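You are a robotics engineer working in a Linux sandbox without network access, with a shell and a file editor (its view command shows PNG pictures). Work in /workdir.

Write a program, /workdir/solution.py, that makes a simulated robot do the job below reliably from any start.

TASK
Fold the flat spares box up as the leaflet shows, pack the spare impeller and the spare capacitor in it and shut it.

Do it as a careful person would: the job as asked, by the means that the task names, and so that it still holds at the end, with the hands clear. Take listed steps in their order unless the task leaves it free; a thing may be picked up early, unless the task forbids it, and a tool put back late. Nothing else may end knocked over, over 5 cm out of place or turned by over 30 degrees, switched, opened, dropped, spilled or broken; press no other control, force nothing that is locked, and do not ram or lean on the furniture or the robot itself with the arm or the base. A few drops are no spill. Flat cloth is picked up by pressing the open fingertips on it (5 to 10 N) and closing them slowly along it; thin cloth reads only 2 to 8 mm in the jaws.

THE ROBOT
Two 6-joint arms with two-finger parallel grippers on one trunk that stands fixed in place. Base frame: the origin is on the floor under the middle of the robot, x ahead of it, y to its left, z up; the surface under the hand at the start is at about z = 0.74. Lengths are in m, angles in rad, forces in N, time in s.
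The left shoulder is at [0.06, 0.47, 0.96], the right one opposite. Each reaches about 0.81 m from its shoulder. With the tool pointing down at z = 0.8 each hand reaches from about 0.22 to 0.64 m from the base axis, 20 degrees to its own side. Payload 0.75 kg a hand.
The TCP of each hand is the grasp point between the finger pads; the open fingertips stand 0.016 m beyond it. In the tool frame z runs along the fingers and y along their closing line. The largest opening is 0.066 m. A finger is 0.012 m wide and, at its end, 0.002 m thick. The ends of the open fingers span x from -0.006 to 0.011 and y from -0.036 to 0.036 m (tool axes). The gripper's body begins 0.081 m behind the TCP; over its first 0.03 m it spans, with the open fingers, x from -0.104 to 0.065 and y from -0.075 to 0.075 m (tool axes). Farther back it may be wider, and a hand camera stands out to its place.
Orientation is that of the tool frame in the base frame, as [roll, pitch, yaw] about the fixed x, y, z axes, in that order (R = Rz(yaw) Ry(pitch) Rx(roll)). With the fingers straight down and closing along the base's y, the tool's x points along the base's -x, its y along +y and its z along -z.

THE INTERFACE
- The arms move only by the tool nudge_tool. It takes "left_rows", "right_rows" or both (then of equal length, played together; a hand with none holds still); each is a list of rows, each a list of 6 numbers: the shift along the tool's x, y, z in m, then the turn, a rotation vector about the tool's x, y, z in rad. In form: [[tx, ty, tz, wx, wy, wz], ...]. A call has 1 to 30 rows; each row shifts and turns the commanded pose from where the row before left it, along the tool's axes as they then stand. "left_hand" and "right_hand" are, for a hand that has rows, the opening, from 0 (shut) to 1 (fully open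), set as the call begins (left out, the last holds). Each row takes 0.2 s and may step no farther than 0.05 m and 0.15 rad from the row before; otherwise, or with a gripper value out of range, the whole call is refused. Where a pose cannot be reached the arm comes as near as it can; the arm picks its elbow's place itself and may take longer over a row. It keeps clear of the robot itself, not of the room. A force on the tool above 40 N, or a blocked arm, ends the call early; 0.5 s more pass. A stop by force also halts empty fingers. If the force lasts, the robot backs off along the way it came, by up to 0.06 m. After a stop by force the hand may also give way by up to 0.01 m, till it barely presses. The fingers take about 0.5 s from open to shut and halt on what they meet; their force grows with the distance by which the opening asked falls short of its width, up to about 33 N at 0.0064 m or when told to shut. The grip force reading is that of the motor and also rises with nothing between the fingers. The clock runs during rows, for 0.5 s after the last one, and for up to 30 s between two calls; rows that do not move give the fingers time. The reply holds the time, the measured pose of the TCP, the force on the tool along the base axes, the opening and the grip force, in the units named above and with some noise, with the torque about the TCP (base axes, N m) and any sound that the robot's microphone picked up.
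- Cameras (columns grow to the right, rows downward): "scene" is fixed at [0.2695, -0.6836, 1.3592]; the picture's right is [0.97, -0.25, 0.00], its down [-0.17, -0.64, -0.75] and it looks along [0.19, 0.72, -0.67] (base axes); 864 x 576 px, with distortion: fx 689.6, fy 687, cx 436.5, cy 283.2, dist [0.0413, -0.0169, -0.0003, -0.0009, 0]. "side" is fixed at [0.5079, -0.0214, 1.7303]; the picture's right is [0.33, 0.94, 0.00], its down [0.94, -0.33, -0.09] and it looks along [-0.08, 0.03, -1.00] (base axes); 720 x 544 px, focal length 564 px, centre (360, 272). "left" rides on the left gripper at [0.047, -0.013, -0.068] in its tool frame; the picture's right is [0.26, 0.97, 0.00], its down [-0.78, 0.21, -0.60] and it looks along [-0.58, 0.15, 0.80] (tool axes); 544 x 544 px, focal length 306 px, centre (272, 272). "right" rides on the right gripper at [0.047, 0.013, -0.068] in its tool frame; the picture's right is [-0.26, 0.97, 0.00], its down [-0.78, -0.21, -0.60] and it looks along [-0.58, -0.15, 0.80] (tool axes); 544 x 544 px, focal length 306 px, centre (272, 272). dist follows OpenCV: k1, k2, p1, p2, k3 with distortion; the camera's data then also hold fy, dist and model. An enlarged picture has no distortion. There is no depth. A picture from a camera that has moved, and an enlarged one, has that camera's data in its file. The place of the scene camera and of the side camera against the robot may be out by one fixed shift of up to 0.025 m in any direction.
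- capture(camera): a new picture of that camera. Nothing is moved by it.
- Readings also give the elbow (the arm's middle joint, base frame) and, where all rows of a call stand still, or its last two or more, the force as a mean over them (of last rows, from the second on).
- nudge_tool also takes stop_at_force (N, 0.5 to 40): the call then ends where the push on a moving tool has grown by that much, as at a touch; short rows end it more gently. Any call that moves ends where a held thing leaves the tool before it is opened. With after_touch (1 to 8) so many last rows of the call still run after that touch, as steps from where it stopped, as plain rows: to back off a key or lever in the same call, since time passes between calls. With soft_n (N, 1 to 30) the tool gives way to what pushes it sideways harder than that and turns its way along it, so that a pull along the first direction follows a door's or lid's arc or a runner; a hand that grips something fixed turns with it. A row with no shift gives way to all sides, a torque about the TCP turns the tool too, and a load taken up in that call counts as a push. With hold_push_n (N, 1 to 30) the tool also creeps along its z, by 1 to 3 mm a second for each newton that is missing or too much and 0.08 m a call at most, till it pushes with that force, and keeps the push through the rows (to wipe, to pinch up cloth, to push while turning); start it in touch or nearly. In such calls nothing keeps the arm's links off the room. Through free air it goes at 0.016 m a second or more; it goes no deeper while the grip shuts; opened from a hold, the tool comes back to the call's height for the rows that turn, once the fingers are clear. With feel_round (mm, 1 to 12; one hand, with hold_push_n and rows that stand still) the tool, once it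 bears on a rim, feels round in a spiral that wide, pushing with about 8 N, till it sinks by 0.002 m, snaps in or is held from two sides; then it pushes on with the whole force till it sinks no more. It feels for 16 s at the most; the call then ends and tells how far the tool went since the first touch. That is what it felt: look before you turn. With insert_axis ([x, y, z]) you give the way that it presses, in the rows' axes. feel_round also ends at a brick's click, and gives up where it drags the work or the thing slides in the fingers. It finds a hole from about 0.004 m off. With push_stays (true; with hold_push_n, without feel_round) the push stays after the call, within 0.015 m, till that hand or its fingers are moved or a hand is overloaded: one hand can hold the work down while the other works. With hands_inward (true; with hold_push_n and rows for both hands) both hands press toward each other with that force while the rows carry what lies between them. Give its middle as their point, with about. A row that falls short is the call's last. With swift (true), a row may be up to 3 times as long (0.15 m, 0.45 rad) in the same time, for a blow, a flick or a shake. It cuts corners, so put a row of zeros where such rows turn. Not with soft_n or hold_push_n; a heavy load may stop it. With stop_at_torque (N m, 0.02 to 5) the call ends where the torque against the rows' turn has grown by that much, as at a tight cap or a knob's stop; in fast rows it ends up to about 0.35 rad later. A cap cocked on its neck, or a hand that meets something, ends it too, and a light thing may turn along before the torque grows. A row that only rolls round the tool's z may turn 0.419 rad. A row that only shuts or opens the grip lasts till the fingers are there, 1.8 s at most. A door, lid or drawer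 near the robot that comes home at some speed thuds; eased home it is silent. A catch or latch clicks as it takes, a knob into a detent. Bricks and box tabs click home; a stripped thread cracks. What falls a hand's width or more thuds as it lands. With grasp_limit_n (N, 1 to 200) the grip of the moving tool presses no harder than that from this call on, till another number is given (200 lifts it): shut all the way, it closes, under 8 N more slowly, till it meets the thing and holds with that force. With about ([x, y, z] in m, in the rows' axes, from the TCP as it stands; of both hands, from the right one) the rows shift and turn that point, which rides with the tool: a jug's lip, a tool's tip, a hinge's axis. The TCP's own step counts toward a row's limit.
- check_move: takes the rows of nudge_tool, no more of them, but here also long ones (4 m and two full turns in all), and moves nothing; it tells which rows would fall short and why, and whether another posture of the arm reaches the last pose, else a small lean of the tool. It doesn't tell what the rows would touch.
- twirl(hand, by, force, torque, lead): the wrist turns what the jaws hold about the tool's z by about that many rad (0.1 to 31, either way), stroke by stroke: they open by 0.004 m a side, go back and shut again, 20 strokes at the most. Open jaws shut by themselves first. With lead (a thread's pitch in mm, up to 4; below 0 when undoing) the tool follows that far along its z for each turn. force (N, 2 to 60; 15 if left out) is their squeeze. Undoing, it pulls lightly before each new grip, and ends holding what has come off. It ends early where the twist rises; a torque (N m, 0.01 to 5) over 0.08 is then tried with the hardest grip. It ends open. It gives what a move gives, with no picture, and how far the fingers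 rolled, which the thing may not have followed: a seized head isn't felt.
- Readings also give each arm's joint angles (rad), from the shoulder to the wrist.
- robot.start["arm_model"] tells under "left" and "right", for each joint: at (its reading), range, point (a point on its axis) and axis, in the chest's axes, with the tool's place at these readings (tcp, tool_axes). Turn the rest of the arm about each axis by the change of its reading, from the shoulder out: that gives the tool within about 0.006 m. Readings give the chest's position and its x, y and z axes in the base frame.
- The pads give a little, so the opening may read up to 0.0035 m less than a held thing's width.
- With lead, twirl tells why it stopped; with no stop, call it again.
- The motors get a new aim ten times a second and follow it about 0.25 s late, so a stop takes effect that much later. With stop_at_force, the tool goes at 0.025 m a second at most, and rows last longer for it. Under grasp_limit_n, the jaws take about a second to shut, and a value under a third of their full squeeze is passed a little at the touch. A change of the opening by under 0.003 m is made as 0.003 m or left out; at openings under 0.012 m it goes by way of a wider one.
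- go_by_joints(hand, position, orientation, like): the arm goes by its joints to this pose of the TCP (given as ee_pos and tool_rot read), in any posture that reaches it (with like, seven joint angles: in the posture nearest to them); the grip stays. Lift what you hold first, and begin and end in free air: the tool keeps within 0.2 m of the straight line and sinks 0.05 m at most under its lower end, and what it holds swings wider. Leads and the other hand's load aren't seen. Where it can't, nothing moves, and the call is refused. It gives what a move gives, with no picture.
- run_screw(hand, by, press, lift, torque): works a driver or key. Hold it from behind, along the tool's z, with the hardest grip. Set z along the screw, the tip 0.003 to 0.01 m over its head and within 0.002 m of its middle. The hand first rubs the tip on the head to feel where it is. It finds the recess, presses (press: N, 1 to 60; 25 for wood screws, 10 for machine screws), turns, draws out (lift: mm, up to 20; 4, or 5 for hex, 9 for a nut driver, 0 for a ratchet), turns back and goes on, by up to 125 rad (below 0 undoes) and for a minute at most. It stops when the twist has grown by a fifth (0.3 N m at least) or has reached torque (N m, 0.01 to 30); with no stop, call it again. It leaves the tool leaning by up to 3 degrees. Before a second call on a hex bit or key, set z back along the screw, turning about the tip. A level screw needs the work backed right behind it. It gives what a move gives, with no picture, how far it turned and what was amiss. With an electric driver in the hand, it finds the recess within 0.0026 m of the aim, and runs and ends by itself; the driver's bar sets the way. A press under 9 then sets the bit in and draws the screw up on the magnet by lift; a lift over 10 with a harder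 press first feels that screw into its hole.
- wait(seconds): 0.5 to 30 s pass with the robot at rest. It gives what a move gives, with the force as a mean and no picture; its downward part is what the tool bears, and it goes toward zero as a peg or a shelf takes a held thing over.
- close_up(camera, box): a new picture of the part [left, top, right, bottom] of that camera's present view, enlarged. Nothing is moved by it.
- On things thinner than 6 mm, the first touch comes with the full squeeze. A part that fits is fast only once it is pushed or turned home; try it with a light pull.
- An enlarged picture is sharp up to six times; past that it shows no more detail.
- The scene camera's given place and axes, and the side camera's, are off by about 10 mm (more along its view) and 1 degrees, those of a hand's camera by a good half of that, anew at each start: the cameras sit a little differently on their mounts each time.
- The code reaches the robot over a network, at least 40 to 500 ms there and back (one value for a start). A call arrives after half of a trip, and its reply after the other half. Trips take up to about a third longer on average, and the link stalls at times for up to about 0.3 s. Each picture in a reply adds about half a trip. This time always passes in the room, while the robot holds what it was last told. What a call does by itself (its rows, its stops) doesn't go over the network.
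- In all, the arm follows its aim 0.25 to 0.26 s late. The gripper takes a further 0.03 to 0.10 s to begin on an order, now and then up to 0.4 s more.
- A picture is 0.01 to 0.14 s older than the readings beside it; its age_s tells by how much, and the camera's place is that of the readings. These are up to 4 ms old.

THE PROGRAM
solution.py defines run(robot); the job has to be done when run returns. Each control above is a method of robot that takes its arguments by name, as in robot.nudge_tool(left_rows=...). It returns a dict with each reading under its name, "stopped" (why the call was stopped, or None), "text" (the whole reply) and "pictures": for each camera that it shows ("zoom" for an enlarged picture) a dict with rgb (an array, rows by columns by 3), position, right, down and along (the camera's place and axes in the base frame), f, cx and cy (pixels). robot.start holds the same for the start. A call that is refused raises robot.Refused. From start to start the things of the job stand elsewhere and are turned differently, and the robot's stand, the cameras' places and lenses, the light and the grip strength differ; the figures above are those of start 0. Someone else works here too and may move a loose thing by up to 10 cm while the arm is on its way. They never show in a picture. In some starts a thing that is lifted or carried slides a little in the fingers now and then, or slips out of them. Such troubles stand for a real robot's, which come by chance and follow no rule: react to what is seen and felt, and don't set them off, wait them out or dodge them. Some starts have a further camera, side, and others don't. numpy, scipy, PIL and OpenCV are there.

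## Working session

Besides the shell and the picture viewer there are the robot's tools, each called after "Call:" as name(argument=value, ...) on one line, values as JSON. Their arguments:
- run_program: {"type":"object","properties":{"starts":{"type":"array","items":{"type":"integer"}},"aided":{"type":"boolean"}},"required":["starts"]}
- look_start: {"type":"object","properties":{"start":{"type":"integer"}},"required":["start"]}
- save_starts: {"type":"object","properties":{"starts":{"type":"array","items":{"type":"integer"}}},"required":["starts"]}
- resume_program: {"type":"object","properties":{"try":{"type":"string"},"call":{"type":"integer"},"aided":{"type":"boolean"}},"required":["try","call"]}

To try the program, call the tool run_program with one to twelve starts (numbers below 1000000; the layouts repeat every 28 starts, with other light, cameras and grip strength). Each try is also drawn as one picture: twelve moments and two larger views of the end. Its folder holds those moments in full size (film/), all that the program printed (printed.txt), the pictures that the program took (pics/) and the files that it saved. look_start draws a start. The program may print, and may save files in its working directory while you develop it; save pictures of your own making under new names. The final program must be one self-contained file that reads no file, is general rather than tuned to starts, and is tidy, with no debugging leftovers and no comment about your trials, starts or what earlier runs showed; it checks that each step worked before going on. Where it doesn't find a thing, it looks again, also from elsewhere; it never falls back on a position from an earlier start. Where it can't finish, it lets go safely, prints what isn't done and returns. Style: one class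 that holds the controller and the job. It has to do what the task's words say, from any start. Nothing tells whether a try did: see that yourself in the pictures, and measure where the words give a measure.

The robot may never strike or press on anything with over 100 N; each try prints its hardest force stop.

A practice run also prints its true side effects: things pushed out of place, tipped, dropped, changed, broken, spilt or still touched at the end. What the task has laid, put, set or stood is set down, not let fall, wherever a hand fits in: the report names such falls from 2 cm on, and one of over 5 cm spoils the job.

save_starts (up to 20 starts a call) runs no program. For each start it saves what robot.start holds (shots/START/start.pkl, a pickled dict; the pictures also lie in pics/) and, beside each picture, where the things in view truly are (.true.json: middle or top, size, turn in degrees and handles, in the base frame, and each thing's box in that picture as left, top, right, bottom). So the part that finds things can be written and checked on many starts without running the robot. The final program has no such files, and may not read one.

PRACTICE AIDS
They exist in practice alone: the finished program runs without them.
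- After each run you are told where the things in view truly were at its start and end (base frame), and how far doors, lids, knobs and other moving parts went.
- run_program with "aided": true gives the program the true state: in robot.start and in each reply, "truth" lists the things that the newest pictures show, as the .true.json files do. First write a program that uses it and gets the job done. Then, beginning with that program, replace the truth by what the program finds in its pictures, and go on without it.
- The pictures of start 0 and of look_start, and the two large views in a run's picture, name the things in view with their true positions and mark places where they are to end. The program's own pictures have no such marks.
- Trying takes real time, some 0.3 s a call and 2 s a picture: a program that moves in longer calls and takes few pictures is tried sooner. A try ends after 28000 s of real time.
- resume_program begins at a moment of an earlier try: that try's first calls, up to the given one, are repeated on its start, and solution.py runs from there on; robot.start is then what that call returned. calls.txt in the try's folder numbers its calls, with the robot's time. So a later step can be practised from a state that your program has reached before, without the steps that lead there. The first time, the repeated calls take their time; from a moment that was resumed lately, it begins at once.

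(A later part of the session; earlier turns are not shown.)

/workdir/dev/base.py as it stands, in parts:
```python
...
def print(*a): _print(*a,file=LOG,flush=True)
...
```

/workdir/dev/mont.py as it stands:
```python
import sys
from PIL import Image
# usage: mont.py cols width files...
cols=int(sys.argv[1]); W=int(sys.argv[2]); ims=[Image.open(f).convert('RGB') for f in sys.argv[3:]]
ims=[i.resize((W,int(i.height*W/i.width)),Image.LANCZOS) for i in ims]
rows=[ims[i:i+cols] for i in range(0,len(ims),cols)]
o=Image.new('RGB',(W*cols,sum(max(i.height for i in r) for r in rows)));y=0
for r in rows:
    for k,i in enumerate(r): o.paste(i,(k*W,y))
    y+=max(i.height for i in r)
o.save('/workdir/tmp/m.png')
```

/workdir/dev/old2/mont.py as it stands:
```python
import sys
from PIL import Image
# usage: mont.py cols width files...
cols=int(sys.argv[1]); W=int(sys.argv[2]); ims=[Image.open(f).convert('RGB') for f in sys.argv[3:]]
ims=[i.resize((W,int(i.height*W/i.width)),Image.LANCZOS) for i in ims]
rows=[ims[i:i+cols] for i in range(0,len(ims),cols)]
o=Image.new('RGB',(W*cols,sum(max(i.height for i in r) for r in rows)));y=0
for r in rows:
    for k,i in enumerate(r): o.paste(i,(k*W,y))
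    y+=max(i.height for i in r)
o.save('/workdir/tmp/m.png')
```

Call:
run_program(starts=[46,43,28,29,32,37,39,40])

```text
start 46: the program ran to its end; ended at 1122 s after 595 calls; force stops 0; side effects: none; picture: runs/083_start46/film.png
truly, at the start (base frame, m): flat spares box middle [0.453, -0.005, 0.741], turned 5.0 degrees; spare impeller middle [0.452, -0.366, 0.752], turned 33.0 degrees; flat spares box inside top [0.452, -0.003, 0.743], turned 5.0 degrees; spare capacitor middle [0.416, 0.372, 0.752], turned 90.0 degrees; flat spares box left front ear middle [0.343, -0.118, 0.741], turned to -0.0 degrees (shut 90.0, open 0.0); flat spares box inner wall middle [0.467, -0.158, 0.741], turned to 0.0 degrees (shut 90.0, open 0.0); flat spares box wall top middle [0.464, -0.132, 0.741], turned to -0.0 degrees (shut 90.0, open 0.0); flat spares box front wall middle [0.462, -0.105, 0.741], turned to -0.0 degrees (shut 90.0, open 0.0); flat spares box left lid wing middle [0.325, 0.182, 0.741], turned to 0.0 degrees (shut 90.0, open 0.0); flat spares box left side middle [0.333, -0.016, 0.741], turned to 0.0 degrees (shut 90.0, open 0.0); flat spares box left back ear middle [0.324, 0.083, 0.741], turned to 0.0 degrees (shut 90.0, open 0.0); flat spares box lid middle [0.435, 0.189, 0.741], turned to 0.0 degrees (shut 90.0, open 0.0); flat spares box back wall middle [0.443, 0.095, 0.741], turned to -0.0 degrees (shut 90.0, open 0.0); flat spares box lid flap middle [0.426, 0.279, 0.741], turned to 0.0 degrees (shut 90.0, open 0.0); flat spares box right front ear middle [0.582, -0.096, 0.741], turned to -0.0 degrees (shut 90.0, open 0.0); flat spares box right side middle [0.572, 0.006, 0.741], turned to 0.0 degrees (shut 90.0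, open 0.0)
truly, at the end (base frame, m): flat spares box middle [0.392, -0.086, 0.741], turned -1.0 degrees; spare impeller middle [0.424, -0.093, 0.755], turned 33.0 degrees; flat spares box inside top [0.392, -0.084, 0.743], turned -1.0 degrees; spare capacitor middle [0.335, -0.085, 0.755], turned 179.0 degrees; flat spares box wall top middle [0.391, -0.159, 0.789], turned to 84.9 degrees (shut 90.0, open 0.0); flat spares box front wall middle [0.391, -0.163, 0.765], turned to 89.4 degrees (shut 90.0, open 0.0); flat spares box inner wall middle [0.391, -0.156, 0.766], turned to 94.2 degrees (shut 90.0, open 0.0); flat spares box lid flap middle [0.391, -0.151, 0.765], turned to 85.4 degrees (shut 90.0, open 0.0); flat spares box lid middle [0.392, -0.079, 0.786], turned to 94.3 degrees (shut 90.0, open 0.0); flat spares box left side middle [0.295, -0.085, 0.765], turned to 89.5 degrees (shut 90.0, open 0.0); flat spares box left lid wing middle [0.302, -0.08, 0.768], turned to 96.6 degrees (shut 90.0, open 0.0); flat spares box right lid wing middle [0.481, -0.082, 0.769], turned to 99.5 degrees (shut 90.0, open 0.0); flat spares box right side middle [0.488, -0.087, 0.765], turned to 90.6 degrees (shut 90.0, open 0.0); flat spares box left back ear middle [0.323, -0.011, 0.765], turned to 89.4 degrees (shut 90.0, open 0.0); flat spares box back wall middle [0.393, -0.008, 0.765], turned to 87.5 degrees (shut 90.0, open 0.0); flat spares box right back ear middle [0.463, -0.013, 0.765], turned to 89.4 degrees (shut 90.0, open 0.0)
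truly, parts that move: flat spares box left front ear turns from 90 (shut) to 0 (open) degrees: -0 at the start, -57.1 to 159.7 on the way, 89.6 at the end; flat spares box inner wall turns from 90 (shut) to 0 (open) degrees: 0 at the start, 0 to 109.5 on the way, 94.2 at the end; flat spares box wall top turns from 90 (shut) to 0 (open) degrees: -0 at the start, -0 to 98.8 on the way, 84.9 at the end; flat spares box front wall turns from 90 (shut) to 0 (open) degrees: -0 at the start, -0 to 90.8 on the way, 89.4 at the end; flat spares box left lid wing turns from 90 (shut) to 0 (open) degrees: 0 at the start, 0 to 164.5 on the way, 96.6 at the end; flat spares box left side turns from 90 (shut) to 0 (open) degrees: 0 at the start, -0.8 to 154.1 on the way, 89.5 at the end; flat spares box left back ear turns from 90 (shut) to 0 (open) degrees: 0 at the start, -57 to 159.4 on the way, 89.4 at the end; flat spares box lid turns from 90 (shut) to 0 (open) degrees: 0 at the start, -1 to 94.3 on the way, 94.3 at the end
The box is folded, packed and shut.

start 43: the program ran to its end; ended at 250 s after 91 calls; force stops 0; side effects: none; picture: runs/083_start43/film.png
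truly, at the start (base frame, m): flat spares box middle [0.385, -0.11, 0.741], turned 168.0 degrees; spare impeller middle [0.486, -0.492, 0.752], turned 178.0 degrees; flat spares box inside top [0.384, -0.112, 0.743], turned 168.0 degrees; spare capacitor middle [0.587, 0.236, 0.752], turned 134.0 degrees; flat spares box right front ear middle [0.288, 0.015, 0.741], turned to -0.0 degrees (shut 90.0, open 0.0); flat spares box back wall middle [0.364, -0.208, 0.741], turned to -0.0 degrees (shut 90.0, open 0.0); flat spares box right side middle [0.267, -0.085, 0.741], turned to -0.0 degrees (shut 90.0, open 0.0); flat spares box lid middle [0.344, -0.301, 0.741], turned to -0.0 degrees (shut 90.0, open 0.0); flat spares box front wall middle [0.405, -0.012, 0.741], turned to -0.0 degrees (shut 90.0, open 0.0); flat spares box wall top middle [0.411, 0.014, 0.741], turned to -0.0 degrees (shut 90.0, open 0.0); flat spares box inner wall middle [0.416, 0.04, 0.741], turned to 0.0 degrees (shut 90.0, open 0.0); flat spares box right back ear middle [0.247, -0.183, 0.741], turned to 0.0 degrees (shut 90.0, open 0.0); flat spares box right lid wing middle [0.236, -0.281, 0.741], turned to 0.0 degrees (shut 90.0, open 0.0); flat spares box left back ear middle [0.481, -0.232, 0.741], turned to 0.0 degrees (shut 90.0, open 0.0); flat spares box left lid wing middle [0.451, -0.327, 0.741], turned to 0.0 degrees (shut 90.0, open 0.0); flat spares box lid flap middle [0.325, -0.39, 0.741], turned to 0.0 degrees (shut 90.0, open 0.0)
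truly, at the end (base frame, m): flat spares box middle [0.385, -0.11, 0.741], turned 168.0 degrees; spare impeller middle [0.486, -0.492, 0.752], turned 178.0 degrees; flat spares box inside top [0.384, -0.112, 0.743], turned 168.0 degrees; spare capacitor middle [0.587, 0.236, 0.752], turned 134.0 degrees; flat spares box lid middle [0.344, -0.301, 0.741], turned to -0.0 degrees (shut 90.0, open 0.0); flat spares box lid flap middle [0.325, -0.39, 0.741], turned to 0.0 degrees (shut 90.0, open 0.0); flat spares box right lid wing middle [0.236, -0.281, 0.741], turned to 0.0 degrees (shut 90.0, open 0.0); flat spares box left lid wing middle [0.451, -0.327, 0.741], turned to 0.0 degrees (shut 90.0, open 0.0); flat spares box back wall middle [0.364, -0.208, 0.741], turned to -0.0 degrees (shut 90.0, open 0.0); flat spares box right back ear middle [0.247, -0.183, 0.741], turned to 0.0 degrees (shut 90.0, open 0.0); flat spares box left back ear middle [0.481, -0.232, 0.741], turned to 0.0 degrees (shut 90.0, open 0.0); flat spares box right side middle [0.267, -0.085, 0.741], turned to -0.0 degrees (shut 90.0, open 0.0); flat spares box left side middle [0.502, -0.135, 0.741], turned to 0.0 degrees (shut 90.0, open 0.0); flat spares box inner wall middle [0.416, 0.04, 0.741], turned to 0.0 degrees (shut 90.0, open 0.0); flat spares box right front ear middle [0.288, 0.015, 0.741], turned to -0.0 degrees (shut 90.0, open 0.0); flat spares box wall top middle [0.411, 0.014, 0.741], turned to -0.0 degrees (shut 90.0, open 0.0)
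truly, parts that move: flat spares box right front ear turns from 90 (shut) to 0 (open) degrees: -0 at the start, -0 to -0 on the way, -0 at the end; flat spares box back wall turns from 90 (shut) to 0 (open) degrees: -0 at the start, -0 to -0 on the way, -0 at the end; flat spares box right side turns from 90 (shut) to 0 (open) degrees: -0 at the start, -0 to -0 on the way, -0 at the end; flat spares box lid turns from 90 (shut) to 0 (open) degrees: -0 at the start, -0 to -0 on the way, -0 at the end; flat spares box front wall turns from 90 (shut) to 0 (open) degrees: -0 at the start, -0 to -0 on the way, -0 at the end; flat spares box wall top turns from 90 (shut) to 0 (open) degrees: -0 at the start, -0 to -0 on the way, -0 at the end; flat spares box inner wall turns from 90 (shut) to 0 (open) degrees: 0 at the start, 0 to 0 on the way, 0 at the end; flat spares box right back ear turns from 90 (shut) to 0 (open) degrees: 0 at the start, 0 to 0 on the way, 0 at the end
Stopped: an arm was stopped on its way. Not done: making room for it, folding the sides, folding the front ears, folding the front wall, folding the back ears, folding the wings and the flap, raising the back wall, packing the spares, shutting the lid.

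start 28: the program ran to its end; ended at 1108 s after 614 calls; force stops 0; side effects: none; picture: runs/083_start28/film.png
truly, at the start (base frame, m): flat spares box middle [0.456, -0.031, 0.741], turned 10.0 degrees; spare impeller middle [0.522, -0.322, 0.752], turned 36.0 degrees; flat spares box inside top [0.456, -0.029, 0.743], turned 10.0 degrees; spare capacitor middle [0.493, 0.332, 0.752], turned 87.0 degrees; flat spares box left front ear middle [0.355, -0.152, 0.741], turned to -0.0 degrees (shut 90.0, open 0.0); flat spares box left side middle [0.338, -0.051, 0.741], turned to 0.0 degrees (shut 90.0, open 0.0); flat spares box front wall middle [0.473, -0.13, 0.741], turned to -0.0 degrees (shut 90.0, open 0.0); flat spares box wall top middle [0.477, -0.157, 0.741], turned to -0.0 degrees (shut 90.0, open 0.0); flat spares box inner wall middle [0.482, -0.183, 0.741], turned to 0.0 degrees (shut 90.0, open 0.0); flat spares box left lid wing middle [0.315, 0.146, 0.741], turned to 0.0 degrees (shut 90.0, open 0.0); flat spares box left back ear middle [0.321, 0.047, 0.741], turned to 0.0 degrees (shut 90.0, open 0.0); flat spares box lid middle [0.424, 0.161, 0.741], turned to 0.0 degrees (shut 90.0, open 0.0); flat spares box back wall middle [0.439, 0.068, 0.741], turned to -0.0 degrees (shut 90.0, open 0.0); flat spares box lid flap middle [0.409, 0.251, 0.741], turned to 0.0 degrees (shut 90.0, open 0.0); flat spares box right front ear middle [0.591, -0.112, 0.741], turned to -0.0 degrees (shut 90.0, open 0.0); flat spares box right side middle [0.575, -0.011, 0.741], turned to 0.0 degrees (shut 90.0, open 0.0)
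truly, at the end (base frame, m): flat spares box middle [0.398, -0.088, 0.741], turned 0.0 degrees; spare impeller middle [0.43, -0.095, 0.755], turned 36.0 degrees; flat spares box inside top [0.398, -0.086, 0.743], turned 0.0 degrees; spare capacitor middle [0.34, -0.088, 0.755], turned 180.0 degrees; flat spares box wall top middle [0.397, -0.162, 0.789], turned to 86.1 degrees (shut 90.0, open 0.0); flat spares box left front ear middle [0.33, -0.161, 0.765], turned to 89.6 degrees (shut 90.0, open 0.0); flat spares box front wall middle [0.397, -0.165, 0.765], turned to 89.4 degrees (shut 90.0, open 0.0); flat spares box inner wall middle [0.397, -0.158, 0.766], turned to 93.7 degrees (shut 90.0, open 0.0); flat spares box lid flap middle [0.397, -0.154, 0.765], turned to 84.7 degrees (shut 90.0, open 0.0); flat spares box lid middle [0.398, -0.081, 0.786], turned to 94.2 degrees (shut 90.0, open 0.0); flat spares box left side middle [0.301, -0.087, 0.765], turned to 89.6 degrees (shut 90.0, open 0.0); flat spares box left lid wing middle [0.308, -0.083, 0.768], turned to 96.2 degrees (shut 90.0, open 0.0); flat spares box right lid wing middle [0.487, -0.084, 0.769], turned to 98.0 degrees (shut 90.0, open 0.0); flat spares box right side middle [0.494, -0.089, 0.765], turned to 89.5 degrees (shut 90.0, open 0.0); flat spares box left back ear middle [0.328, -0.014, 0.765], turned to 89.4 degrees (shut 90.0, open 0.0); flat spares box back wall middle [0.398, -0.011, 0.765], turned to 87.5 degrees (shut 90.0, open 0.0)
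truly, parts that move: flat spares box left front ear turns from 90 (shut) to 0 (open) degrees: -0 at the start, -58.6 to 159.5 on the way, 89.6 at the end; flat spares box left side turns from 90 (shut) to 0 (open) degrees: 0 at the start, -0.4 to 154.5 on the way, 89.6 at the end; flat spares box front wall turns from 90 (shut) to 0 (open) degrees: -0 at the start, -0.2 to 90.7 on the way, 89.4 at the end; flat spares box wall top turns from 90 (shut) to 0 (open) degrees: -0 at the start, -0 to 98.7 on the way, 86.1 at the end; flat spares box inner wall turns from 90 (shut) to 0 (open) degrees: 0 at the start, 0 to 109.3 on the way, 93.7 at the end; flat spares box left lid wing turns from 90 (shut) to 0 (open) degrees: 0 at the start, 0 to 163.8 on the way, 96.2 at the end; flat spares box left back ear turns from 90 (shut) to 0 (open) degrees: 0 at the start, -58.5 to 159.3 on the way, 89.4 at the end; flat spares box lid turns from 90 (shut) to 0 (open) degrees: 0 at the start, -0.6 to 94.2 on the way, 94.2 at the end
The box is folded, packed and shut.

start 29: the program ran to its end; ended at 729 s after 476 calls; force stops 0; side effects: none; picture: runs/083_start29/film.png
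truly, at the start (base frame, m): flat spares box middle [0.464, -0.022, 0.741], turned -12.0 degrees; spare impeller middle [0.411, -0.302, 0.752], turned 77.0 degrees; flat spares box inside top [0.464, -0.021, 0.743], turned -12.0 degrees; spare capacitor middle [0.381, 0.312, 0.752], turned 75.0 degrees; flat spares box left front ear middle [0.325, -0.097, 0.741], turned to -0.0 degrees (shut 90.0, open 0.0); flat spares box wall top middle [0.437, -0.146, 0.741], turned to -0.0 degrees (shut 90.0, open 0.0); flat spares box inner wall middle [0.431, -0.172, 0.741], turned to 0.0 degrees (shut 90.0, open 0.0); flat spares box front wall middle [0.442, -0.12, 0.741], turned to -0.0 degrees (shut 90.0, open 0.0); flat spares box left side middle [0.347, 0.004, 0.741], turned to 0.0 degrees (shut 90.0, open 0.0); flat spares box left back ear middle [0.368, 0.101, 0.741], turned to 0.0 degrees (shut 90.0, open 0.0); flat spares box left lid wing middle [0.399, 0.195, 0.741], turned to 0.0 degrees (shut 90.0, open 0.0); flat spares box right front ear middle [0.559, -0.148, 0.741], turned to -0.0 degrees (shut 90.0, open 0.0); flat spares box back wall middle [0.485, 0.076, 0.741], turned to -0.0 degrees (shut 90.0, open 0.0); flat spares box lid middle [0.506, 0.168, 0.741], turned to 0.0 degrees (shut 90.0, open 0.0); flat spares box right side middle [0.581, -0.048, 0.741], turned to 0.0 degrees (shut 90.0, open 0.0); flat spares box lid flap middle [0.525, 0.257, 0.741], turned to 0.0 degrees (shut 90.0, open 0.0)
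truly, at the end (base frame, m): flat spares box middle [0.393, -0.105, 0.741], turned 1.0 degrees; spare impeller middle [0.514, -0.423, 0.752], turned 77.0 degrees; flat spares box inside top [0.393, -0.104, 0.743], turned 1.0 degrees; spare capacitor middle [0.505, 0.432, 0.752], turned 75.0 degrees; flat spares box wall top middle [0.395, -0.179, 0.789], turned to 88.8 degrees (shut 90.0, open 0.0); flat spares box lid flap middle [0.388, 0.167, 0.787], turned to 57.4 degrees (shut 90.0, open 0.0); flat spares box front wall middle [0.395, -0.182, 0.765], turned to 89.4 degrees (shut 90.0, open 0.0); flat spares box inner wall middle [0.395, -0.175, 0.766], turned to 90.3 degrees (shut 90.0, open 0.0); flat spares box right front ear middle [0.462, -0.177, 0.765], turned to 89.6 degrees (shut 90.0, open 0.0); flat spares box left side middle [0.297, -0.107, 0.765], turned to 89.7 degrees (shut 90.0, open 0.0); flat spares box left lid wing middle [0.286, 0.087, 0.774], turned to 51.6 degrees (shut 90.0, open 0.0); flat spares box lid middle [0.389, 0.089, 0.759], turned to -0.5 degrees (shut 90.0, open 0.0); flat spares box right side middle [0.49, -0.103, 0.765], turned to 89.4 degrees (shut 90.0, open 0.0); flat spares box right lid wing middle [0.493, 0.092, 0.773], turned to 47.5 degrees (shut 90.0, open 0.0); flat spares box left back ear middle [0.322, -0.033, 0.765], turned to 90.0 degrees (shut 90.0, open 0.0); flat spares box right back ear middle [0.462, -0.03, 0.765], turned to 88.7 degrees (shut 90.0, open 0.0)
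truly, parts that move: flat spares box left front ear turns from 90 (shut) to 0 (open) degrees: -0 at the start, -55.6 to 159.3 on the way, 89.6 at the end; flat spares box wall top turns from 90 (shut) to 0 (open) degrees: -0 at the start, -0 to 98.7 on the way, 88.8 at the end; flat spares box inner wall turns from 90 (shut) to 0 (open) degrees: 0 at the start, 0 to 109 on the way, 90.3 at the end; flat spares box front wall turns from 90 (shut) to 0 (open) degrees: -0 at the start, -0 to 90.6 on the way, 89.4 at the end; flat spares box left side turns from 90 (shut) to 0 (open) degrees: 0 at the start, -0.8 to 153.6 on the way, 89.7 at the end; flat spares box left back ear turns from 90 (shut) to 0 (open) degrees: 0 at the start, -55.6 to 159 on the way, 90 at the end; flat spares box left lid wing turns from 90 (shut) to 0 (open) degrees: 0 at the start, 0 to 101.2 on the way, 51.6 at the end; flat spares box right front ear turns from 90 (shut) to 0 (open) degrees: -0 at the start, -74.9 to 156.9 on the way, 89.6 at the end
Stopped: the box could not be seen from the working pose. Not done: folding the wings and the flap, raising the back wall, packing the spares, shutting the lid.

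start 32: the program ran to its end; ended at 1280 s after 612 calls; force stops 0; side effects: none; picture: runs/083_start32/film.png
truly, at the start (base frame, m): flat spares box middle [0.402, 0.002, 0.741], turned 33.0 degrees; spare impeller middle [0.652, -0.211, 0.752], turned -87.0 degrees; flat spares box inside top [0.401, 0.003, 0.743], turned 33.0 degrees; spare capacitor middle [0.52, 0.293, 0.752], turned 132.0 degrees; flat spares box right lid wing middle [0.385, 0.228, 0.741], turned to 0.0 degrees (shut 90.0, open 0.0); flat spares box right back ear middle [0.448, 0.151, 0.741], turned to 0.0 degrees (shut 90.0, open 0.0); flat spares box lid middle [0.295, 0.165, 0.741], turned to -0.0 degrees (shut 90.0, open 0.0); flat spares box back wall middle [0.347, 0.086, 0.741], turned to -0.0 degrees (shut 90.0, open 0.0); flat spares box left front ear middle [0.358, -0.15, 0.741], turned to -0.0 degrees (shut 90.0, open 0.0); flat spares box lid flap middle [0.245, 0.241, 0.741], turned to 0.0 degrees (shut 90.0, open 0.0); flat spares box left side middle [0.302, -0.064, 0.741], turned to 0.0 degrees (shut 90.0, open 0.0); flat spares box right side middle [0.503, 0.068, 0.741], turned to 0.0 degrees (shut 90.0, open 0.0); flat spares box front wall middle [0.458, -0.082, 0.741], turned to -0.0 degrees (shut 90.0, open 0.0); flat spares box left lid wing middle [0.202, 0.107, 0.741], turned to 0.0 degrees (shut 90.0, open 0.0); flat spares box wall top middle [0.472, -0.104, 0.741], turned to -0.0 degrees (shut 90.0, open 0.0); flat spares box inner wall middle [0.487, -0.126, 0.741], turned to 0.0 degrees (shut 90.0, open 0.0)
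truly, at the end (base frame, m): flat spares box middle [0.393, -0.091, 0.741], turned -1.0 degrees; spare impeller middle [0.425, -0.092, 0.755], turned -101.0 degrees; flat spares box inside top [0.393, -0.09, 0.743], turned -1.0 degrees; spare capacitor middle [0.334, -0.092, 0.755], turned 179.0 degrees; flat spares box wall top middle [0.391, -0.165, 0.789], turned to 86.5 degrees (shut 90.0, open 0.0); flat spares box left front ear middle [0.324, -0.164, 0.765], turned to 89.6 degrees (shut 90.0, open 0.0); flat spares box front wall middle [0.391, -0.168, 0.765], turned to 89.4 degrees (shut 90.0, open 0.0); flat spares box inner wall middle [0.392, -0.161, 0.766], turned to 93.4 degrees (shut 90.0, open 0.0); flat spares box lid flap middle [0.392, -0.157, 0.764], turned to 84.4 degrees (shut 90.0, open 0.0); flat spares box right front ear middle [0.459, -0.166, 0.765], turned to 89.6 degrees (shut 90.0, open 0.0); flat spares box lid middle [0.393, -0.084, 0.786], turned to 94.5 degrees (shut 90.0, open 0.0); flat spares box left side middle [0.296, -0.09, 0.765], turned to 89.5 degrees (shut 90.0, open 0.0); flat spares box left lid wing middle [0.302, -0.086, 0.768], turned to 94.4 degrees (shut 90.0, open 0.0); flat spares box right lid wing middle [0.481, -0.088, 0.768], turned to 100.3 degrees (shut 90.0, open 0.0); flat spares box right side middle [0.489, -0.093, 0.765], turned to 89.6 degrees (shut 90.0, open 0.0); flat spares box left back ear middle [0.323, -0.017, 0.765], turned to 89.4 degrees (shut 90.0, open 0.0)
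truly, parts that move: flat spares box right lid wing turns from 90 (shut) to 0 (open) degrees: 0 at the start, 0 to 172 on the way, 100.3 at the end; flat spares box right back ear turns from 90 (shut) to 0 (open) degrees: 0 at the start, -74.1 to 156.5 on the way, 89.4 at the end; flat spares box lid turns from 90 (shut) to 0 (open) degrees: -0 at the start, -1.4 to 94.5 on the way, 94.5 at the end; flat spares box back wall turns from 90 (shut) to 0 (open) degrees: -0 at the start, -0.9 to 90.5 on the way, 87.5 at the end; flat spares box left front ear turns from 90 (shut) to 0 (open) degrees: -0 at the start, -58.8 to 159.8 on the way, 89.6 at the end; flat spares box lid flap turns from 90 (shut) to 0 (open) degrees: 0 at the start, 0 to 111 on the way, 84.4 at the end; flat spares box left side turns from 90 (shut) to 0 (open) degrees: 0 at the start, -1.1 to 154.6 on the way, 89.5 at the end; flat spares box right side turns from 90 (shut) to 0 (open) degrees: 0 at the start, -1.4 to 159.4 on the way, 89.6 at the end
The box is folded, packed and shut.

start 37: the program ran to its end; ended at 1089 s after 636 calls; force stops 0; side effects: none; picture: runs/083_start37/film.png
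truly, at the start (base frame, m): flat spares box middle [0.43, 0.058, 0.741], turned -11.0 degrees; spare impeller middle [0.461, -0.271, 0.752], turned 53.0 degrees; flat spares box inside top [0.431, 0.059, 0.743], turned -11.0 degrees; spare capacitor middle [0.647, 0.339, 0.752], turned 23.0 degrees; flat spares box inner wall middle [0.4, -0.093, 0.741], turned to 0.0 degrees (shut 90.0, open 0.0); flat spares box wall top middle [0.405, -0.067, 0.741], turned to -0.0 degrees (shut 90.0, open 0.0); flat spares box left front ear middle [0.293, -0.019, 0.741], turned to -0.0 degrees (shut 90.0, open 0.0); flat spares box front wall middle [0.411, -0.041, 0.741], turned to -0.0 degrees (shut 90.0, open 0.0); flat spares box right front ear middle [0.528, -0.066, 0.741], turned to -0.0 degrees (shut 90.0, open 0.0); flat spares box left side middle [0.313, 0.081, 0.741], turned to 0.0 degrees (shut 90.0, open 0.0); flat spares box right side middle [0.548, 0.034, 0.741], turned to 0.0 degrees (shut 90.0, open 0.0); flat spares box left back ear middle [0.333, 0.179, 0.741], turned to 0.0 degrees (shut 90.0, open 0.0); flat spares box back wall middle [0.45, 0.156, 0.741], turned to -0.0 degrees (shut 90.0, open 0.0)
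truly, at the end (base frame, m): flat spares box middle [0.393, -0.087, 0.741], turned 0.0 degrees; spare impeller middle [0.42, -0.086, 0.755], turned 52.0 degrees; flat spares box inside top [0.393, -0.086, 0.743], turned 0.0 degrees; spare capacitor middle [0.332, -0.091, 0.755], turned 180.0 degrees; flat spares box wall top middle [0.393, -0.161, 0.789], turned to 85.4 degrees (shut 90.0, open 0.0); flat spares box left front ear middle [0.326, -0.161, 0.765], turned to 89.6 degrees (shut 90.0, open 0.0); flat spares box front wall middle [0.394, -0.164, 0.765], turned to 89.4 degrees (shut 90.0, open 0.0); flat spares box inner wall middle [0.393, -0.157, 0.766], turned to 93.7 degrees (shut 90.0, open 0.0); flat spares box lid flap middle [0.393, -0.153, 0.764], turned to 85.0 degrees (shut 90.0, open 0.0); flat spares box right front ear middle [0.461, -0.16, 0.765], turned to 89.6 degrees (shut 90.0, open 0.0); flat spares box lid middle [0.393, -0.08, 0.786], turned to 94.6 degrees (shut 90.0, open 0.0); flat spares box left side middle [0.297, -0.088, 0.765], turned to 89.8 degrees (shut 90.0, open 0.0); flat spares box left lid wing middle [0.303, -0.083, 0.768], turned to 96.2 degrees (shut 90.0, open 0.0); flat spares box right lid wing middle [0.483, -0.082, 0.768], turned to 97.5 degrees (shut 90.0, open 0.0); flat spares box right side middle [0.49, -0.087, 0.765], turned to 89.8 degrees (shut 90.0, open 0.0); flat spares box left back ear middle [0.323, -0.014, 0.765], turned to 89.4 degrees (shut 90.0, open 0.0)
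truly, parts that move: flat spares box inner wall turns from 90 (shut) to 0 (open) degrees: 0 at the start, 0 to 109.9 on the way, 93.7 at the end; flat spares box wall top turns from 90 (shut) to 0 (open) degrees: -0 at the start, -0 to 98.9 on the way, 85.4 at the end; flat spares box left front ear turns from 90 (shut) to 0 (open) degrees: -0 at the start, -50.4 to 160 on the way, 89.6 at the end; flat spares box front wall turns from 90 (shut) to 0 (open) degrees: -0 at the start, -0 to 90.8 on the way, 89.4 at the end; flat spares box right front ear turns from 90 (shut) to 0 (open) degrees: -0 at the start, -66.8 to 158 on the way, 89.6 at the end; flat spares box left side turns from 90 (shut) to 0 (open) degrees: 0 at the start, 0 to 152.1 on the way, 89.8 at the end; flat spares box right side turns from 90 (shut) to 0 (open) degrees: 0 at the start, -1.2 to 157.1 on the way, 89.8 at the end; flat spares box left back ear turns from 90 (shut) to 0 (open) degrees: 0 at the start, -50.4 to 158.7 on the way, 89.4 at the end
The box is folded, packed and shut.

start 39: the program ran to its end; ended at 1013 s after 603 calls; force stops 1, the hardest at 40 N; side effects: none; picture: runs/083_start39/film.png
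truly, at the start (base frame, m): flat spares box middle [0.429, 0.008, 0.741], turned 33.0 degrees; spare impeller middle [0.508, -0.303, 0.752], turned -179.0 degrees; flat spares box inside top [0.428, 0.009, 0.743], turned 33.0 degrees; spare capacitor middle [0.515, 0.335, 0.752], turned 176.0 degrees; flat spares box left front ear middle [0.383, -0.143, 0.741], turned to -0.0 degrees (shut 90.0, open 0.0); flat spares box left side middle [0.328, -0.057, 0.741], turned to 0.0 degrees (shut 90.0, open 0.0); flat spares box lid middle [0.324, 0.172, 0.741], turned to -0.0 degrees (shut 90.0, open 0.0); flat spares box back wall middle [0.375, 0.092, 0.741], turned to -0.0 degrees (shut 90.0, open 0.0); flat spares box left lid wing middle [0.23, 0.116, 0.741], turned to 0.0 degrees (shut 90.0, open 0.0); flat spares box lid flap middle [0.276, 0.248, 0.741], turned to 0.0 degrees (shut 90.0, open 0.0); flat spares box right lid wing middle [0.415, 0.234, 0.741], turned to 0.0 degrees (shut 90.0, open 0.0); flat spares box left back ear middle [0.275, 0.027, 0.741], turned to 0.0 degrees (shut 90.0, open 0.0); flat spares box front wall middle [0.483, -0.077, 0.741], turned to -0.0 degrees (shut 90.0, open 0.0); flat spares box wall top middle [0.498, -0.1, 0.741], turned to -0.0 degrees (shut 90.0, open 0.0); flat spares box right back ear middle [0.477, 0.156, 0.741], turned to 0.0 degrees (shut 90.0, open 0.0); flat spares box inner wall middle [0.512, -0.122, 0.741], turned to -0.0 degrees (shut 90.0, open 0.0)
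truly, at the end (base frame, m): flat spares box middle [0.394, -0.093, 0.741], turned -1.0 degrees; spare impeller middle [0.423, -0.097, 0.755], turned -179.0 degrees; flat spares box inside top [0.394, -0.091, 0.743], turned -1.0 degrees; spare capacitor middle [0.338, -0.093, 0.755], turned 177.0 degrees; flat spares box wall top middle [0.392, -0.167, 0.789], turned to 87.1 degrees (shut 90.0, open 0.0); flat spares box left front ear middle [0.325, -0.165, 0.765], turned to 89.6 degrees (shut 90.0, open 0.0); flat spares box front wall middle [0.392, -0.17, 0.765], turned to 89.4 degrees (shut 90.0, open 0.0); flat spares box inner wall middle [0.393, -0.163, 0.766], turned to 92.7 degrees (shut 90.0, open 0.0); flat spares box lid flap middle [0.393, -0.159, 0.765], turned to 84.7 degrees (shut 90.0, open 0.0); flat spares box right front ear middle [0.46, -0.168, 0.765], turned to 89.6 degrees (shut 90.0, open 0.0); flat spares box lid middle [0.394, -0.086, 0.786], turned to 94.3 degrees (shut 90.0, open 0.0); flat spares box left side middle [0.297, -0.091, 0.765], turned to 89.6 degrees (shut 90.0, open 0.0); flat spares box left lid wing middle [0.304, -0.087, 0.768], turned to 96.5 degrees (shut 90.0, open 0.0); flat spares box right lid wing middle [0.483, -0.091, 0.769], turned to 100.5 degrees (shut 90.0, open 0.0); flat spares box right side middle [0.491, -0.095, 0.765], turned to 89.5 degrees (shut 90.0, open 0.0); flat spares box left back ear middle [0.326, -0.018, 0.765], turned to 89.4 degrees (shut 90.0, open 0.0)
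truly, parts that move: flat spares box left front ear turns from 90 (shut) to 0 (open) degrees: -0 at the start, -60.5 to 158.8 on the way, 89.6 at the end; flat spares box left side turns from 90 (shut) to 0 (open) degrees: 0 at the start, -0.8 to 155.1 on the way, 89.6 at the end; flat spares box lid turns from 90 (shut) to 0 (open) degrees: -0 at the start, -0.7 to 94.3 on the way, 94.3 at the end; flat spares box back wall turns from 90 (shut) to 0 (open) degrees: -0 at the start, -1.5 to 90.5 on the way, 87.5 at the end; flat spares box left lid wing turns from 90 (shut) to 0 (open) degrees: 0 at the start, 0 to 166.2 on the way, 96.5 at the end; flat spares box lid flap turns from 90 (shut) to 0 (open) degrees: 0 at the start, 0 to 115 on the way, 84.7 at the end; flat spares box right lid wing turns from 90 (shut) to 0 (open) degrees: 0 at the start, 0 to 172 on the way, 100.5 at the end; flat spares box left back ear turns from 90 (shut) to 0 (open) degrees: 0 at the start, -60.5 to 158.6 on the way, 89.4 at the end
The box is folded, packed and shut.

start 40: the program ran to its end; ended at 1047 s after 594 calls; force stops 0; side effects: none; picture: runs/083_start40/film.png
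truly, at the start (base frame, m): flat spares box middle [0.423, 0.078, 0.741], turned 3.0 degrees; spare impeller middle [0.4, -0.296, 0.752], turned -11.0 degrees; flat spares box inside top [0.423, 0.08, 0.743], turned 3.0 degrees; spare capacitor middle [0.664, 0.337, 0.752], turned 168.0 degrees; flat spares box inner wall middle [0.431, -0.075, 0.741], turned to 0.0 degrees (shut 90.0, open 0.0); flat spares box wall top middle [0.429, -0.049, 0.741], turned to -0.0 degrees (shut 90.0, open 0.0); flat spares box front wall middle [0.428, -0.022, 0.741], turned to -0.0 degrees (shut 90.0, open 0.0); flat spares box left front ear middle [0.308, -0.03, 0.741], turned to -0.0 degrees (shut 90.0, open 0.0); flat spares box right front ear middle [0.548, -0.018, 0.741], turned to -0.0 degrees (shut 90.0, open 0.0); flat spares box left side middle [0.303, 0.072, 0.741], turned to 0.0 degrees (shut 90.0, open 0.0); flat spares box right side middle [0.543, 0.084, 0.741], turned to 0.0 degrees (shut 90.0, open 0.0); flat spares box back wall middle [0.418, 0.178, 0.741], turned to -0.0 degrees (shut 90.0, open 0.0); flat spares box left back ear middle [0.298, 0.171, 0.741], turned to 0.0 degrees (shut 90.0, open 0.0); flat spares box right back ear middle [0.538, 0.184, 0.741], turned to 0.0 degrees (shut 90.0, open 0.0); box leaflet middle [0.749, 0.062, 0.873], turned -85.0 degrees
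truly, at the end (base frame, m): flat spares box middle [0.394, -0.089, 0.741], turned 0.0 degrees; spare impeller middle [0.423, -0.089, 0.755], turned -15.0 degrees; flat spares box inside top [0.394, -0.088, 0.743], turned 0.0 degrees; spare capacitor middle [0.336, -0.09, 0.755], turned -179.0 degrees; flat spares box wall top middle [0.394, -0.163, 0.789], turned to 85.6 degrees (shut 90.0, open 0.0); flat spares box left front ear middle [0.326, -0.163, 0.765], turned to 89.6 degrees (shut 90.0, open 0.0); flat spares box front wall middle [0.394, -0.166, 0.765], turned to 89.4 degrees (shut 90.0, open 0.0); flat spares box inner wall middle [0.394, -0.159, 0.766], turned to 93.6 degrees (shut 90.0, open 0.0); flat spares box lid flap middle [0.394, -0.154, 0.766], turned to 85.6 degrees (shut 90.0, open 0.0); flat spares box right front ear middle [0.461, -0.162, 0.765], turned to 89.6 degrees (shut 90.0, open 0.0); flat spares box lid middle [0.393, -0.082, 0.787], turned to 94.0 degrees (shut 90.0, open 0.0); flat spares box left side middle [0.297, -0.09, 0.765], turned to 89.5 degrees (shut 90.0, open 0.0); flat spares box left lid wing middle [0.303, -0.085, 0.769], turned to 95.5 degrees (shut 90.0, open 0.0); flat spares box right lid wing middle [0.483, -0.084, 0.769], turned to 99.4 degrees (shut 90.0, open 0.0); flat spares box right side middle [0.49, -0.089, 0.765], turned to 89.5 degrees (shut 90.0, open 0.0); flat spares box back wall middle [0.393, -0.012, 0.765], turned to 87.5 degrees (shut 90.0, open 0.0)
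truly, parts that move: flat spares box inner wall turns from 90 (shut) to 0 (open) degrees: 0 at the start, 0 to 109.9 on the way, 93.6 at the end; flat spares box wall top turns from 90 (shut) to 0 (open) degrees: -0 at the start, -0 to 98.6 on the way, 85.6 at the end; flat spares box front wall turns from 90 (shut) to 0 (open) degrees: -0 at the start, -0.1 to 90.7 on the way, 89.4 at the end; flat spares box left front ear turns from 90 (shut) to 0 (open) degrees: -0 at the start, -57.8 to 159.3 on the way, 89.6 at the end; flat spares box right front ear turns from 90 (shut) to 0 (open) degrees: -0 at the start, -68.3 to 158.5 on the way, 89.6 at the end; flat spares box left side turns from 90 (shut) to 0 (open) degrees: 0 at the start, -0.5 to 154.3 on the way, 89.5 at the end; flat spares box right side turns from 90 (shut) to 0 (open) degrees: 0 at the start, -0.9 to 157.6 on the way, 89.5 at the end; flat spares box back wall turns from 90 (shut) to 0 (open) degrees: -0 at the start, -1 to 90.5 on the way, 87.5 at the end
The box is folded, packed and shut.
```

```bash
cd /workdir/runs; ls 083_start43 083_start43/pics | head -70; tail -22 083_start43/calls.txt | cut -c1-300; echo; tail -32 083_start29/calls.txt | cut -c1-220; grep -n -i "stop" 083_start39/calls.txt | cut -c1-300 | tail
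```

```text
083_start43:
calls.txt
film
film.png
pics
printed.txt
solution.py

083_start43/pics:
000_left.json
000_left.png
000_right.json
000_right.png
000_scene.json
000_scene.png
000_side.json
000_side.png
004_left.json
004_left.png
005_right.json
005_right.png
006_scene.json
006_scene.png
007_side.json
007_side.png
012_left.json
012_left.png
015_left.json
015_left.png
017_left.json
017_left.png
020_left.json
020_left.png
022_left.json
022_left.png
025_left.json
025_left.png
027_left.json
027_left.png
030_left.json
030_left.png
038_right.json
038_right.png
041_right.json
041_right.png
043_right.json
043_right.png
046_right.json
046_right.png
048_right.json
048_right.png
051_right.json
051_right.png
053_right.json
053_right.png
056_right.json
056_right.png
061_zoom.json
061_zoom.png
062_zoom.json
062_zoom.png
066_right.json
066_right.png
072_left.json
072_left.png
076_right.json
076_right.png
080_left.json
080_left.png
085_right.json
70 194.5 s nudge_tool
71 200.1 s nudge_tool
72 200.3 s capture
73 206.5 s nudge_tool
74 213.3 s nudge_tool
75 216.0 s nudge_tool
76 216.2 s capture
77 223.3 s nudge_tool
78 230.1 s nudge_tool
79 231.2 s nudge_tool
80 231.4 s capture
81 237.8 s nudge_tool
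82 238.8 s go_by_joints
83 239.7 s go_by_joints
84 240.7 s go_by_joints
85 242.0 s nudge_tool
86 243.1 s nudge_tool
87 244.0 s go_by_joints
88 245.3 s nudge_tool
89 246.5 s nudge_tool
90 247.4 s nudge_tool
91 250.2 s nudge_tool

445 696.2 s capture
446 696.4 s capture
447 696.7 s capture
448 698.6 s nudge_tool
449 702.5 s nudge_tool
450 702.7 s capture
451 703.0 s capture
452 703.4 s capture
453 703.7 s capture
454 707.6 s nudge_tool
455 707.8 s capture
456 708.1 s capture
457 708.4 s close_up
458 708.7 s close_up
459 709.1 s capture
460 709.5 s capture
461 709.8 s capture
462 710.1 s capture
463 711.9 s nudge_tool
464 715.9 s nudge_tool
465 716.0 s capture
466 716.3 s capture
467 716.6 s capture
468 716.9 s capture
469 718.2 s go_by_joints
470 719.5 s nudge_tool
471 720.6 s nudge_tool
472 721.6 s go_by_joints
473 722.8 s nudge_tool
474 724.0 s nudge_tool
475 726.4 s nudge_tool
476 728.9 s nudge_tool
```

View /workdir/runs/083_start43/film.png

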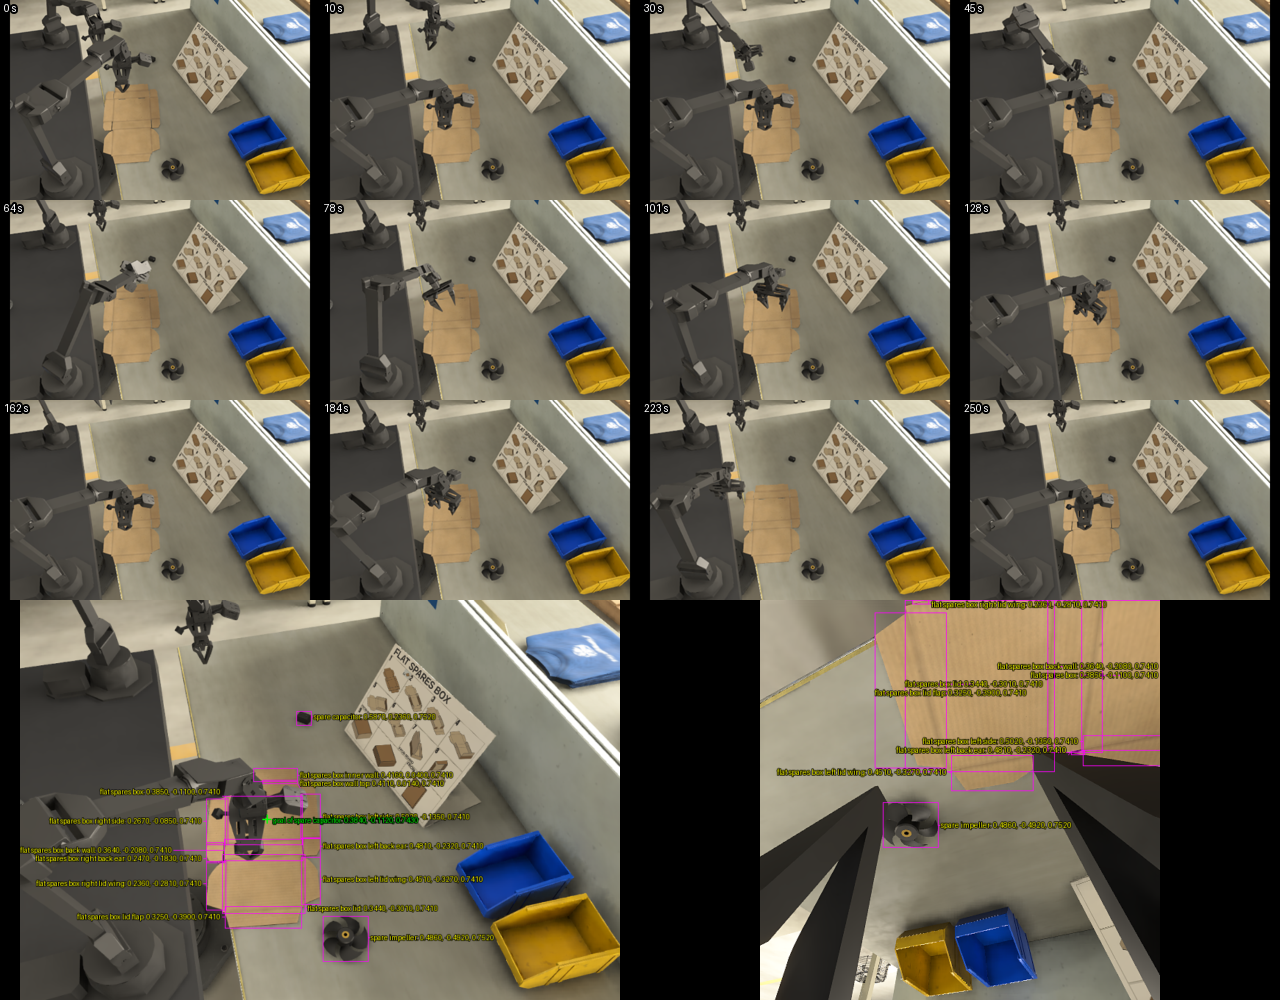

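```bash
cd /workdir; python dev/mont.py 4 400 runs/083_start43/pics/066_right.png runs/083_start43/pics/072_left.png runs/083_start43/pics/076_right.png runs/083_start43/pics/080_left.png; cat dev/replay.py; sed -n 60,91p runs/083_start43/calls.txt | tr '\n' ';'; cat runs/083_start43/pics/066_right.json
```

```text
"""Replay find_blank on the pictures of a run."""
import sys,glob,json,pickle,os,re,numpy as np
from PIL import Image
src=''.join(open(f).read() for f in sorted(glob.glob(os.environ.get('SRC','/workdir/new')+'/f[0-8]_*.py')))
exec(src,globals())
def load(f):
    d=json.load(open(f[:-4]+'.json')); d['rgb']=np.array(Image.open(f).convert('RGB')); return d
class Fake:
    class Refused(Exception): pass
    def __init__(s,run):
        n=int(run.rstrip('/').split('start')[-1]); s.files=sorted(glob.glob(run+'/pics/*.png'))
        st=pickle.load(open(f'/workdir/shots/{n if os.path.exists(f"/workdir/shots/{n}") else 0}/start.pkl','rb'))
        s.mount={}
        for h in HANDS:
            p=st['pictures'][h]; R=Rotation.from_euler('xyz',st[h+'_tool_rot']).as_matrix()
            s.mount[h]=(R.T@(np.array(p['position'])-st[h+'_ee_pos']),R.T@np.column_stack([p['right'],p['down'],p['along']]))
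        s.start=dict(st); s.start['pictures']={f.split('_')[-1][:-4]:load(f) for f in s.files if '/000_' in f}
        s.files=[f for f in s.files if '/000_' not in f]
class Rep(BoxPacker):
    def restart(s,h): s.joints[h]=np.zeros(6)
    def swing_joints(s,ends,gaps=None): s.joints.update(ends)
    def call(s,c,**k):
        f=s.robot.files.pop(0); name=f.split('_')[-1][:-4]; p=load(f); s.reply=dict(s.reply)
        assert name==(k['camera'] if c=='capture' else 'zoom'),(f,c,k)
        if name in HANDS:
            m=s.robot.mount[name]; R=Rotation.from_matrix(np.column_stack([p['right'],p['down'],p['along']])@m[1].T)
            s.reply[name+'_ee_pos']=np.array(p['position'])-R.apply(m[0]); s.reply[name+'_tool_rot']=R.as_euler('xyz')
            s.reply[name+'_joint angles']=np.insert(s.joints[name],2,0); s.reply[name+'_finger_gap']=.066
        return {'pictures':{name:p}}
    def show(s): return f"{s.origin.round(0)} yaw {np.degrees(np.arctan2(s.axes[1,0],s.axes[0,0])):.1f}"
    def calibrate(s,views,reach):
        print(' before',s.show(),'mounts',[s.rig[RIG[h]][6:].round(3) for h in HANDS]); ok=super().calibrate(views,reach); s.views=views
        print(' calib',ok,s.show(),' '.join(f"{v['fitted']}/{v['tested']}" for v in views)); print('   slack',[round(float(np.linalg.norm(v['slack'][3:])),1) for v in views]); print('   rig',s.rig.round(3)[:24].tolist()); return ok
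if __name__=='__main__':
    np.set_printoptions(suppress=True,linewidth=200)
    for run in sys.argv[1:]:
        print(run); s=Rep(Fake(run))
        try: s.find_blank()
        except Exception as e: print('FAIL',repr(e))
60 161.7 s nudge_tool;61 161.9 s capture;62 167.3 s nudge_tool;63 174.1 s nudge_tool;64 176.8 s nudge_tool;65 177.0 s capture;66 184.1 s nudge_tool;67 186.9 s nudge_tool;68 190.4 s nudge_tool;69 190.6 s capture;70 194.5 s nudge_tool;71 200.1 s nudge_tool;72 200.3 s capture;73 206.5 s nudge_tool;74 213.3 s nudge_tool;75 216.0 s nudge_tool;76 216.2 s capture;77 223.3 s nudge_tool;78 230.1 s nudge_tool;79 231.2 s nudge_tool;80 231.4 s capture;81 237.8 s nudge_tool;82 238.8 s go_by_joints;83 239.7 s go_by_joints;84 240.7 s go_by_joints;85 242.0 s nudge_tool;86 243.1 s nudge_tool;87 244.0 s go_by_joints;88 245.3 s nudge_tool;89 246.5 s nudge_tool;90 247.4 s nudge_tool;91 250.2 s nudge_tool;{"position": [0.4641, -0.3174, 1.0764], "right": [-0.4237, -0.9045, -0.0478], "down": [-0.8765, 0.396, 0.2736], "along": [-0.2286, 0.1579, -0.9606], "f": 306.3, "cx": 272.0, "cy": 272.0, "age_s": 0.029}
```

View /workdir/tmp/m.png

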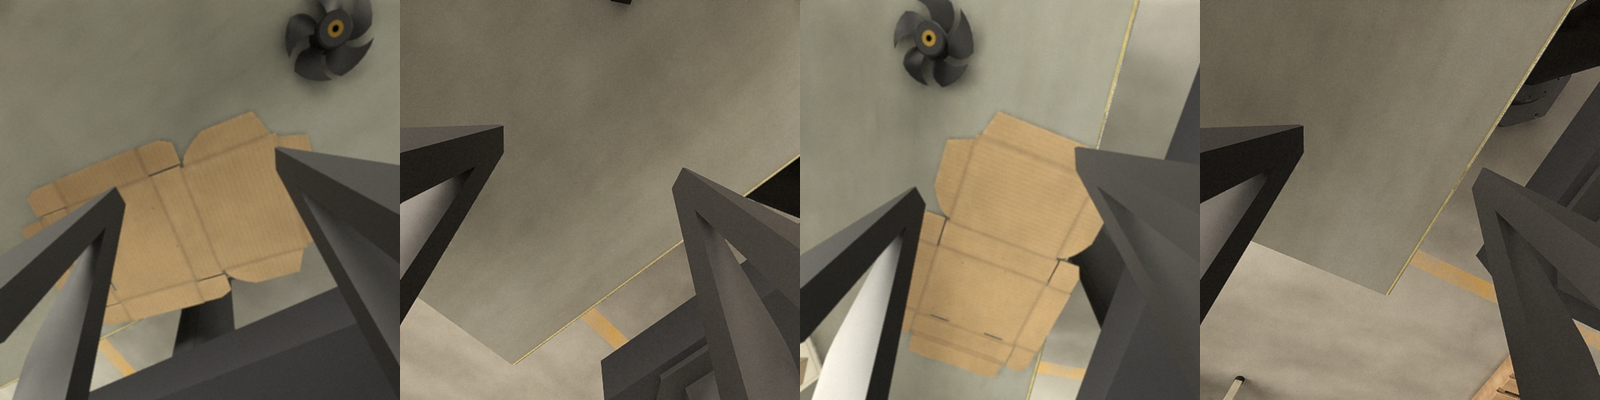

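```bash
cd /workdir; cp solution.py clean_083.py; cat > solution.py <<'E'
def run(robot):
    print(robot.start['stopped']); print(robot.start['text'][:1500])
E
grep -n go_by runs/083_start39/calls.txt | tr '\n' ';'; echo; for s in 46 28 29 32 37 40; do echo $s: $(grep go_by runs/083_start$s/calls.txt | cut -d' ' -f1 | tr '\n' ' '); done; ls runs/083_start29/pics | grep png | tail -44 | tr '\n' ' '; sed -n 425,446p runs/083_start29/calls.txt | tr '\n' ';'
```

```text
1:1 0.9 s go_by_joints;2:2 1.8 s go_by_joints;467:467 724.4 s go_by_joints;468:468 725.3 s go_by_joints;
46: 1 2
28: 1 2 520 521
29: 1 2 469 472
32: 1 2 492 493
37: 1 2 518 519 527 528
40: 1 2
451_left.png 452_right.png 453_zoom.png 454_zoom.png 465_left.png 466_right.png 467_zoom.png 468_zoom.png 470_left.png 471_right.png 472_zoom.png 473_zoom.png 474_left.png 475_right.png 476_scene.png 477_side.png 480_left.png 481_right.png 482_scene.png 483_side.png 485_left.png 486_right.png 487_zoom.png 488_zoom.png 489_left.png 490_right.png 491_scene.png 492_side.png 495_left.png 496_right.png 497_scene.png 498_side.png 500_left.png 501_right.png 502_zoom.png 503_zoom.png 504_left.png 505_right.png 506_scene.png 507_side.png 510_left.png 511_right.png 512_scene.png 513_side.png 425 681.6 s capture;426 681.9 s capture;427 682.2 s close_up;428 682.5 s close_up;429 683.0 s capture;430 683.2 s capture;431 683.5 s capture;432 683.9 s capture;433 685.5 s nudge_tool;434 689.4 s nudge_tool;435 689.6 s capture;436 689.9 s capture;437 690.2 s capture;438 690.5 s capture;439 694.3 s nudge_tool;440 694.5 s capture;441 694.8 s capture;442 695.1 s close_up;443 695.4 s close_up;444 695.9 s capture;445 696.2 s capture;446 696.4 s capture;
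```

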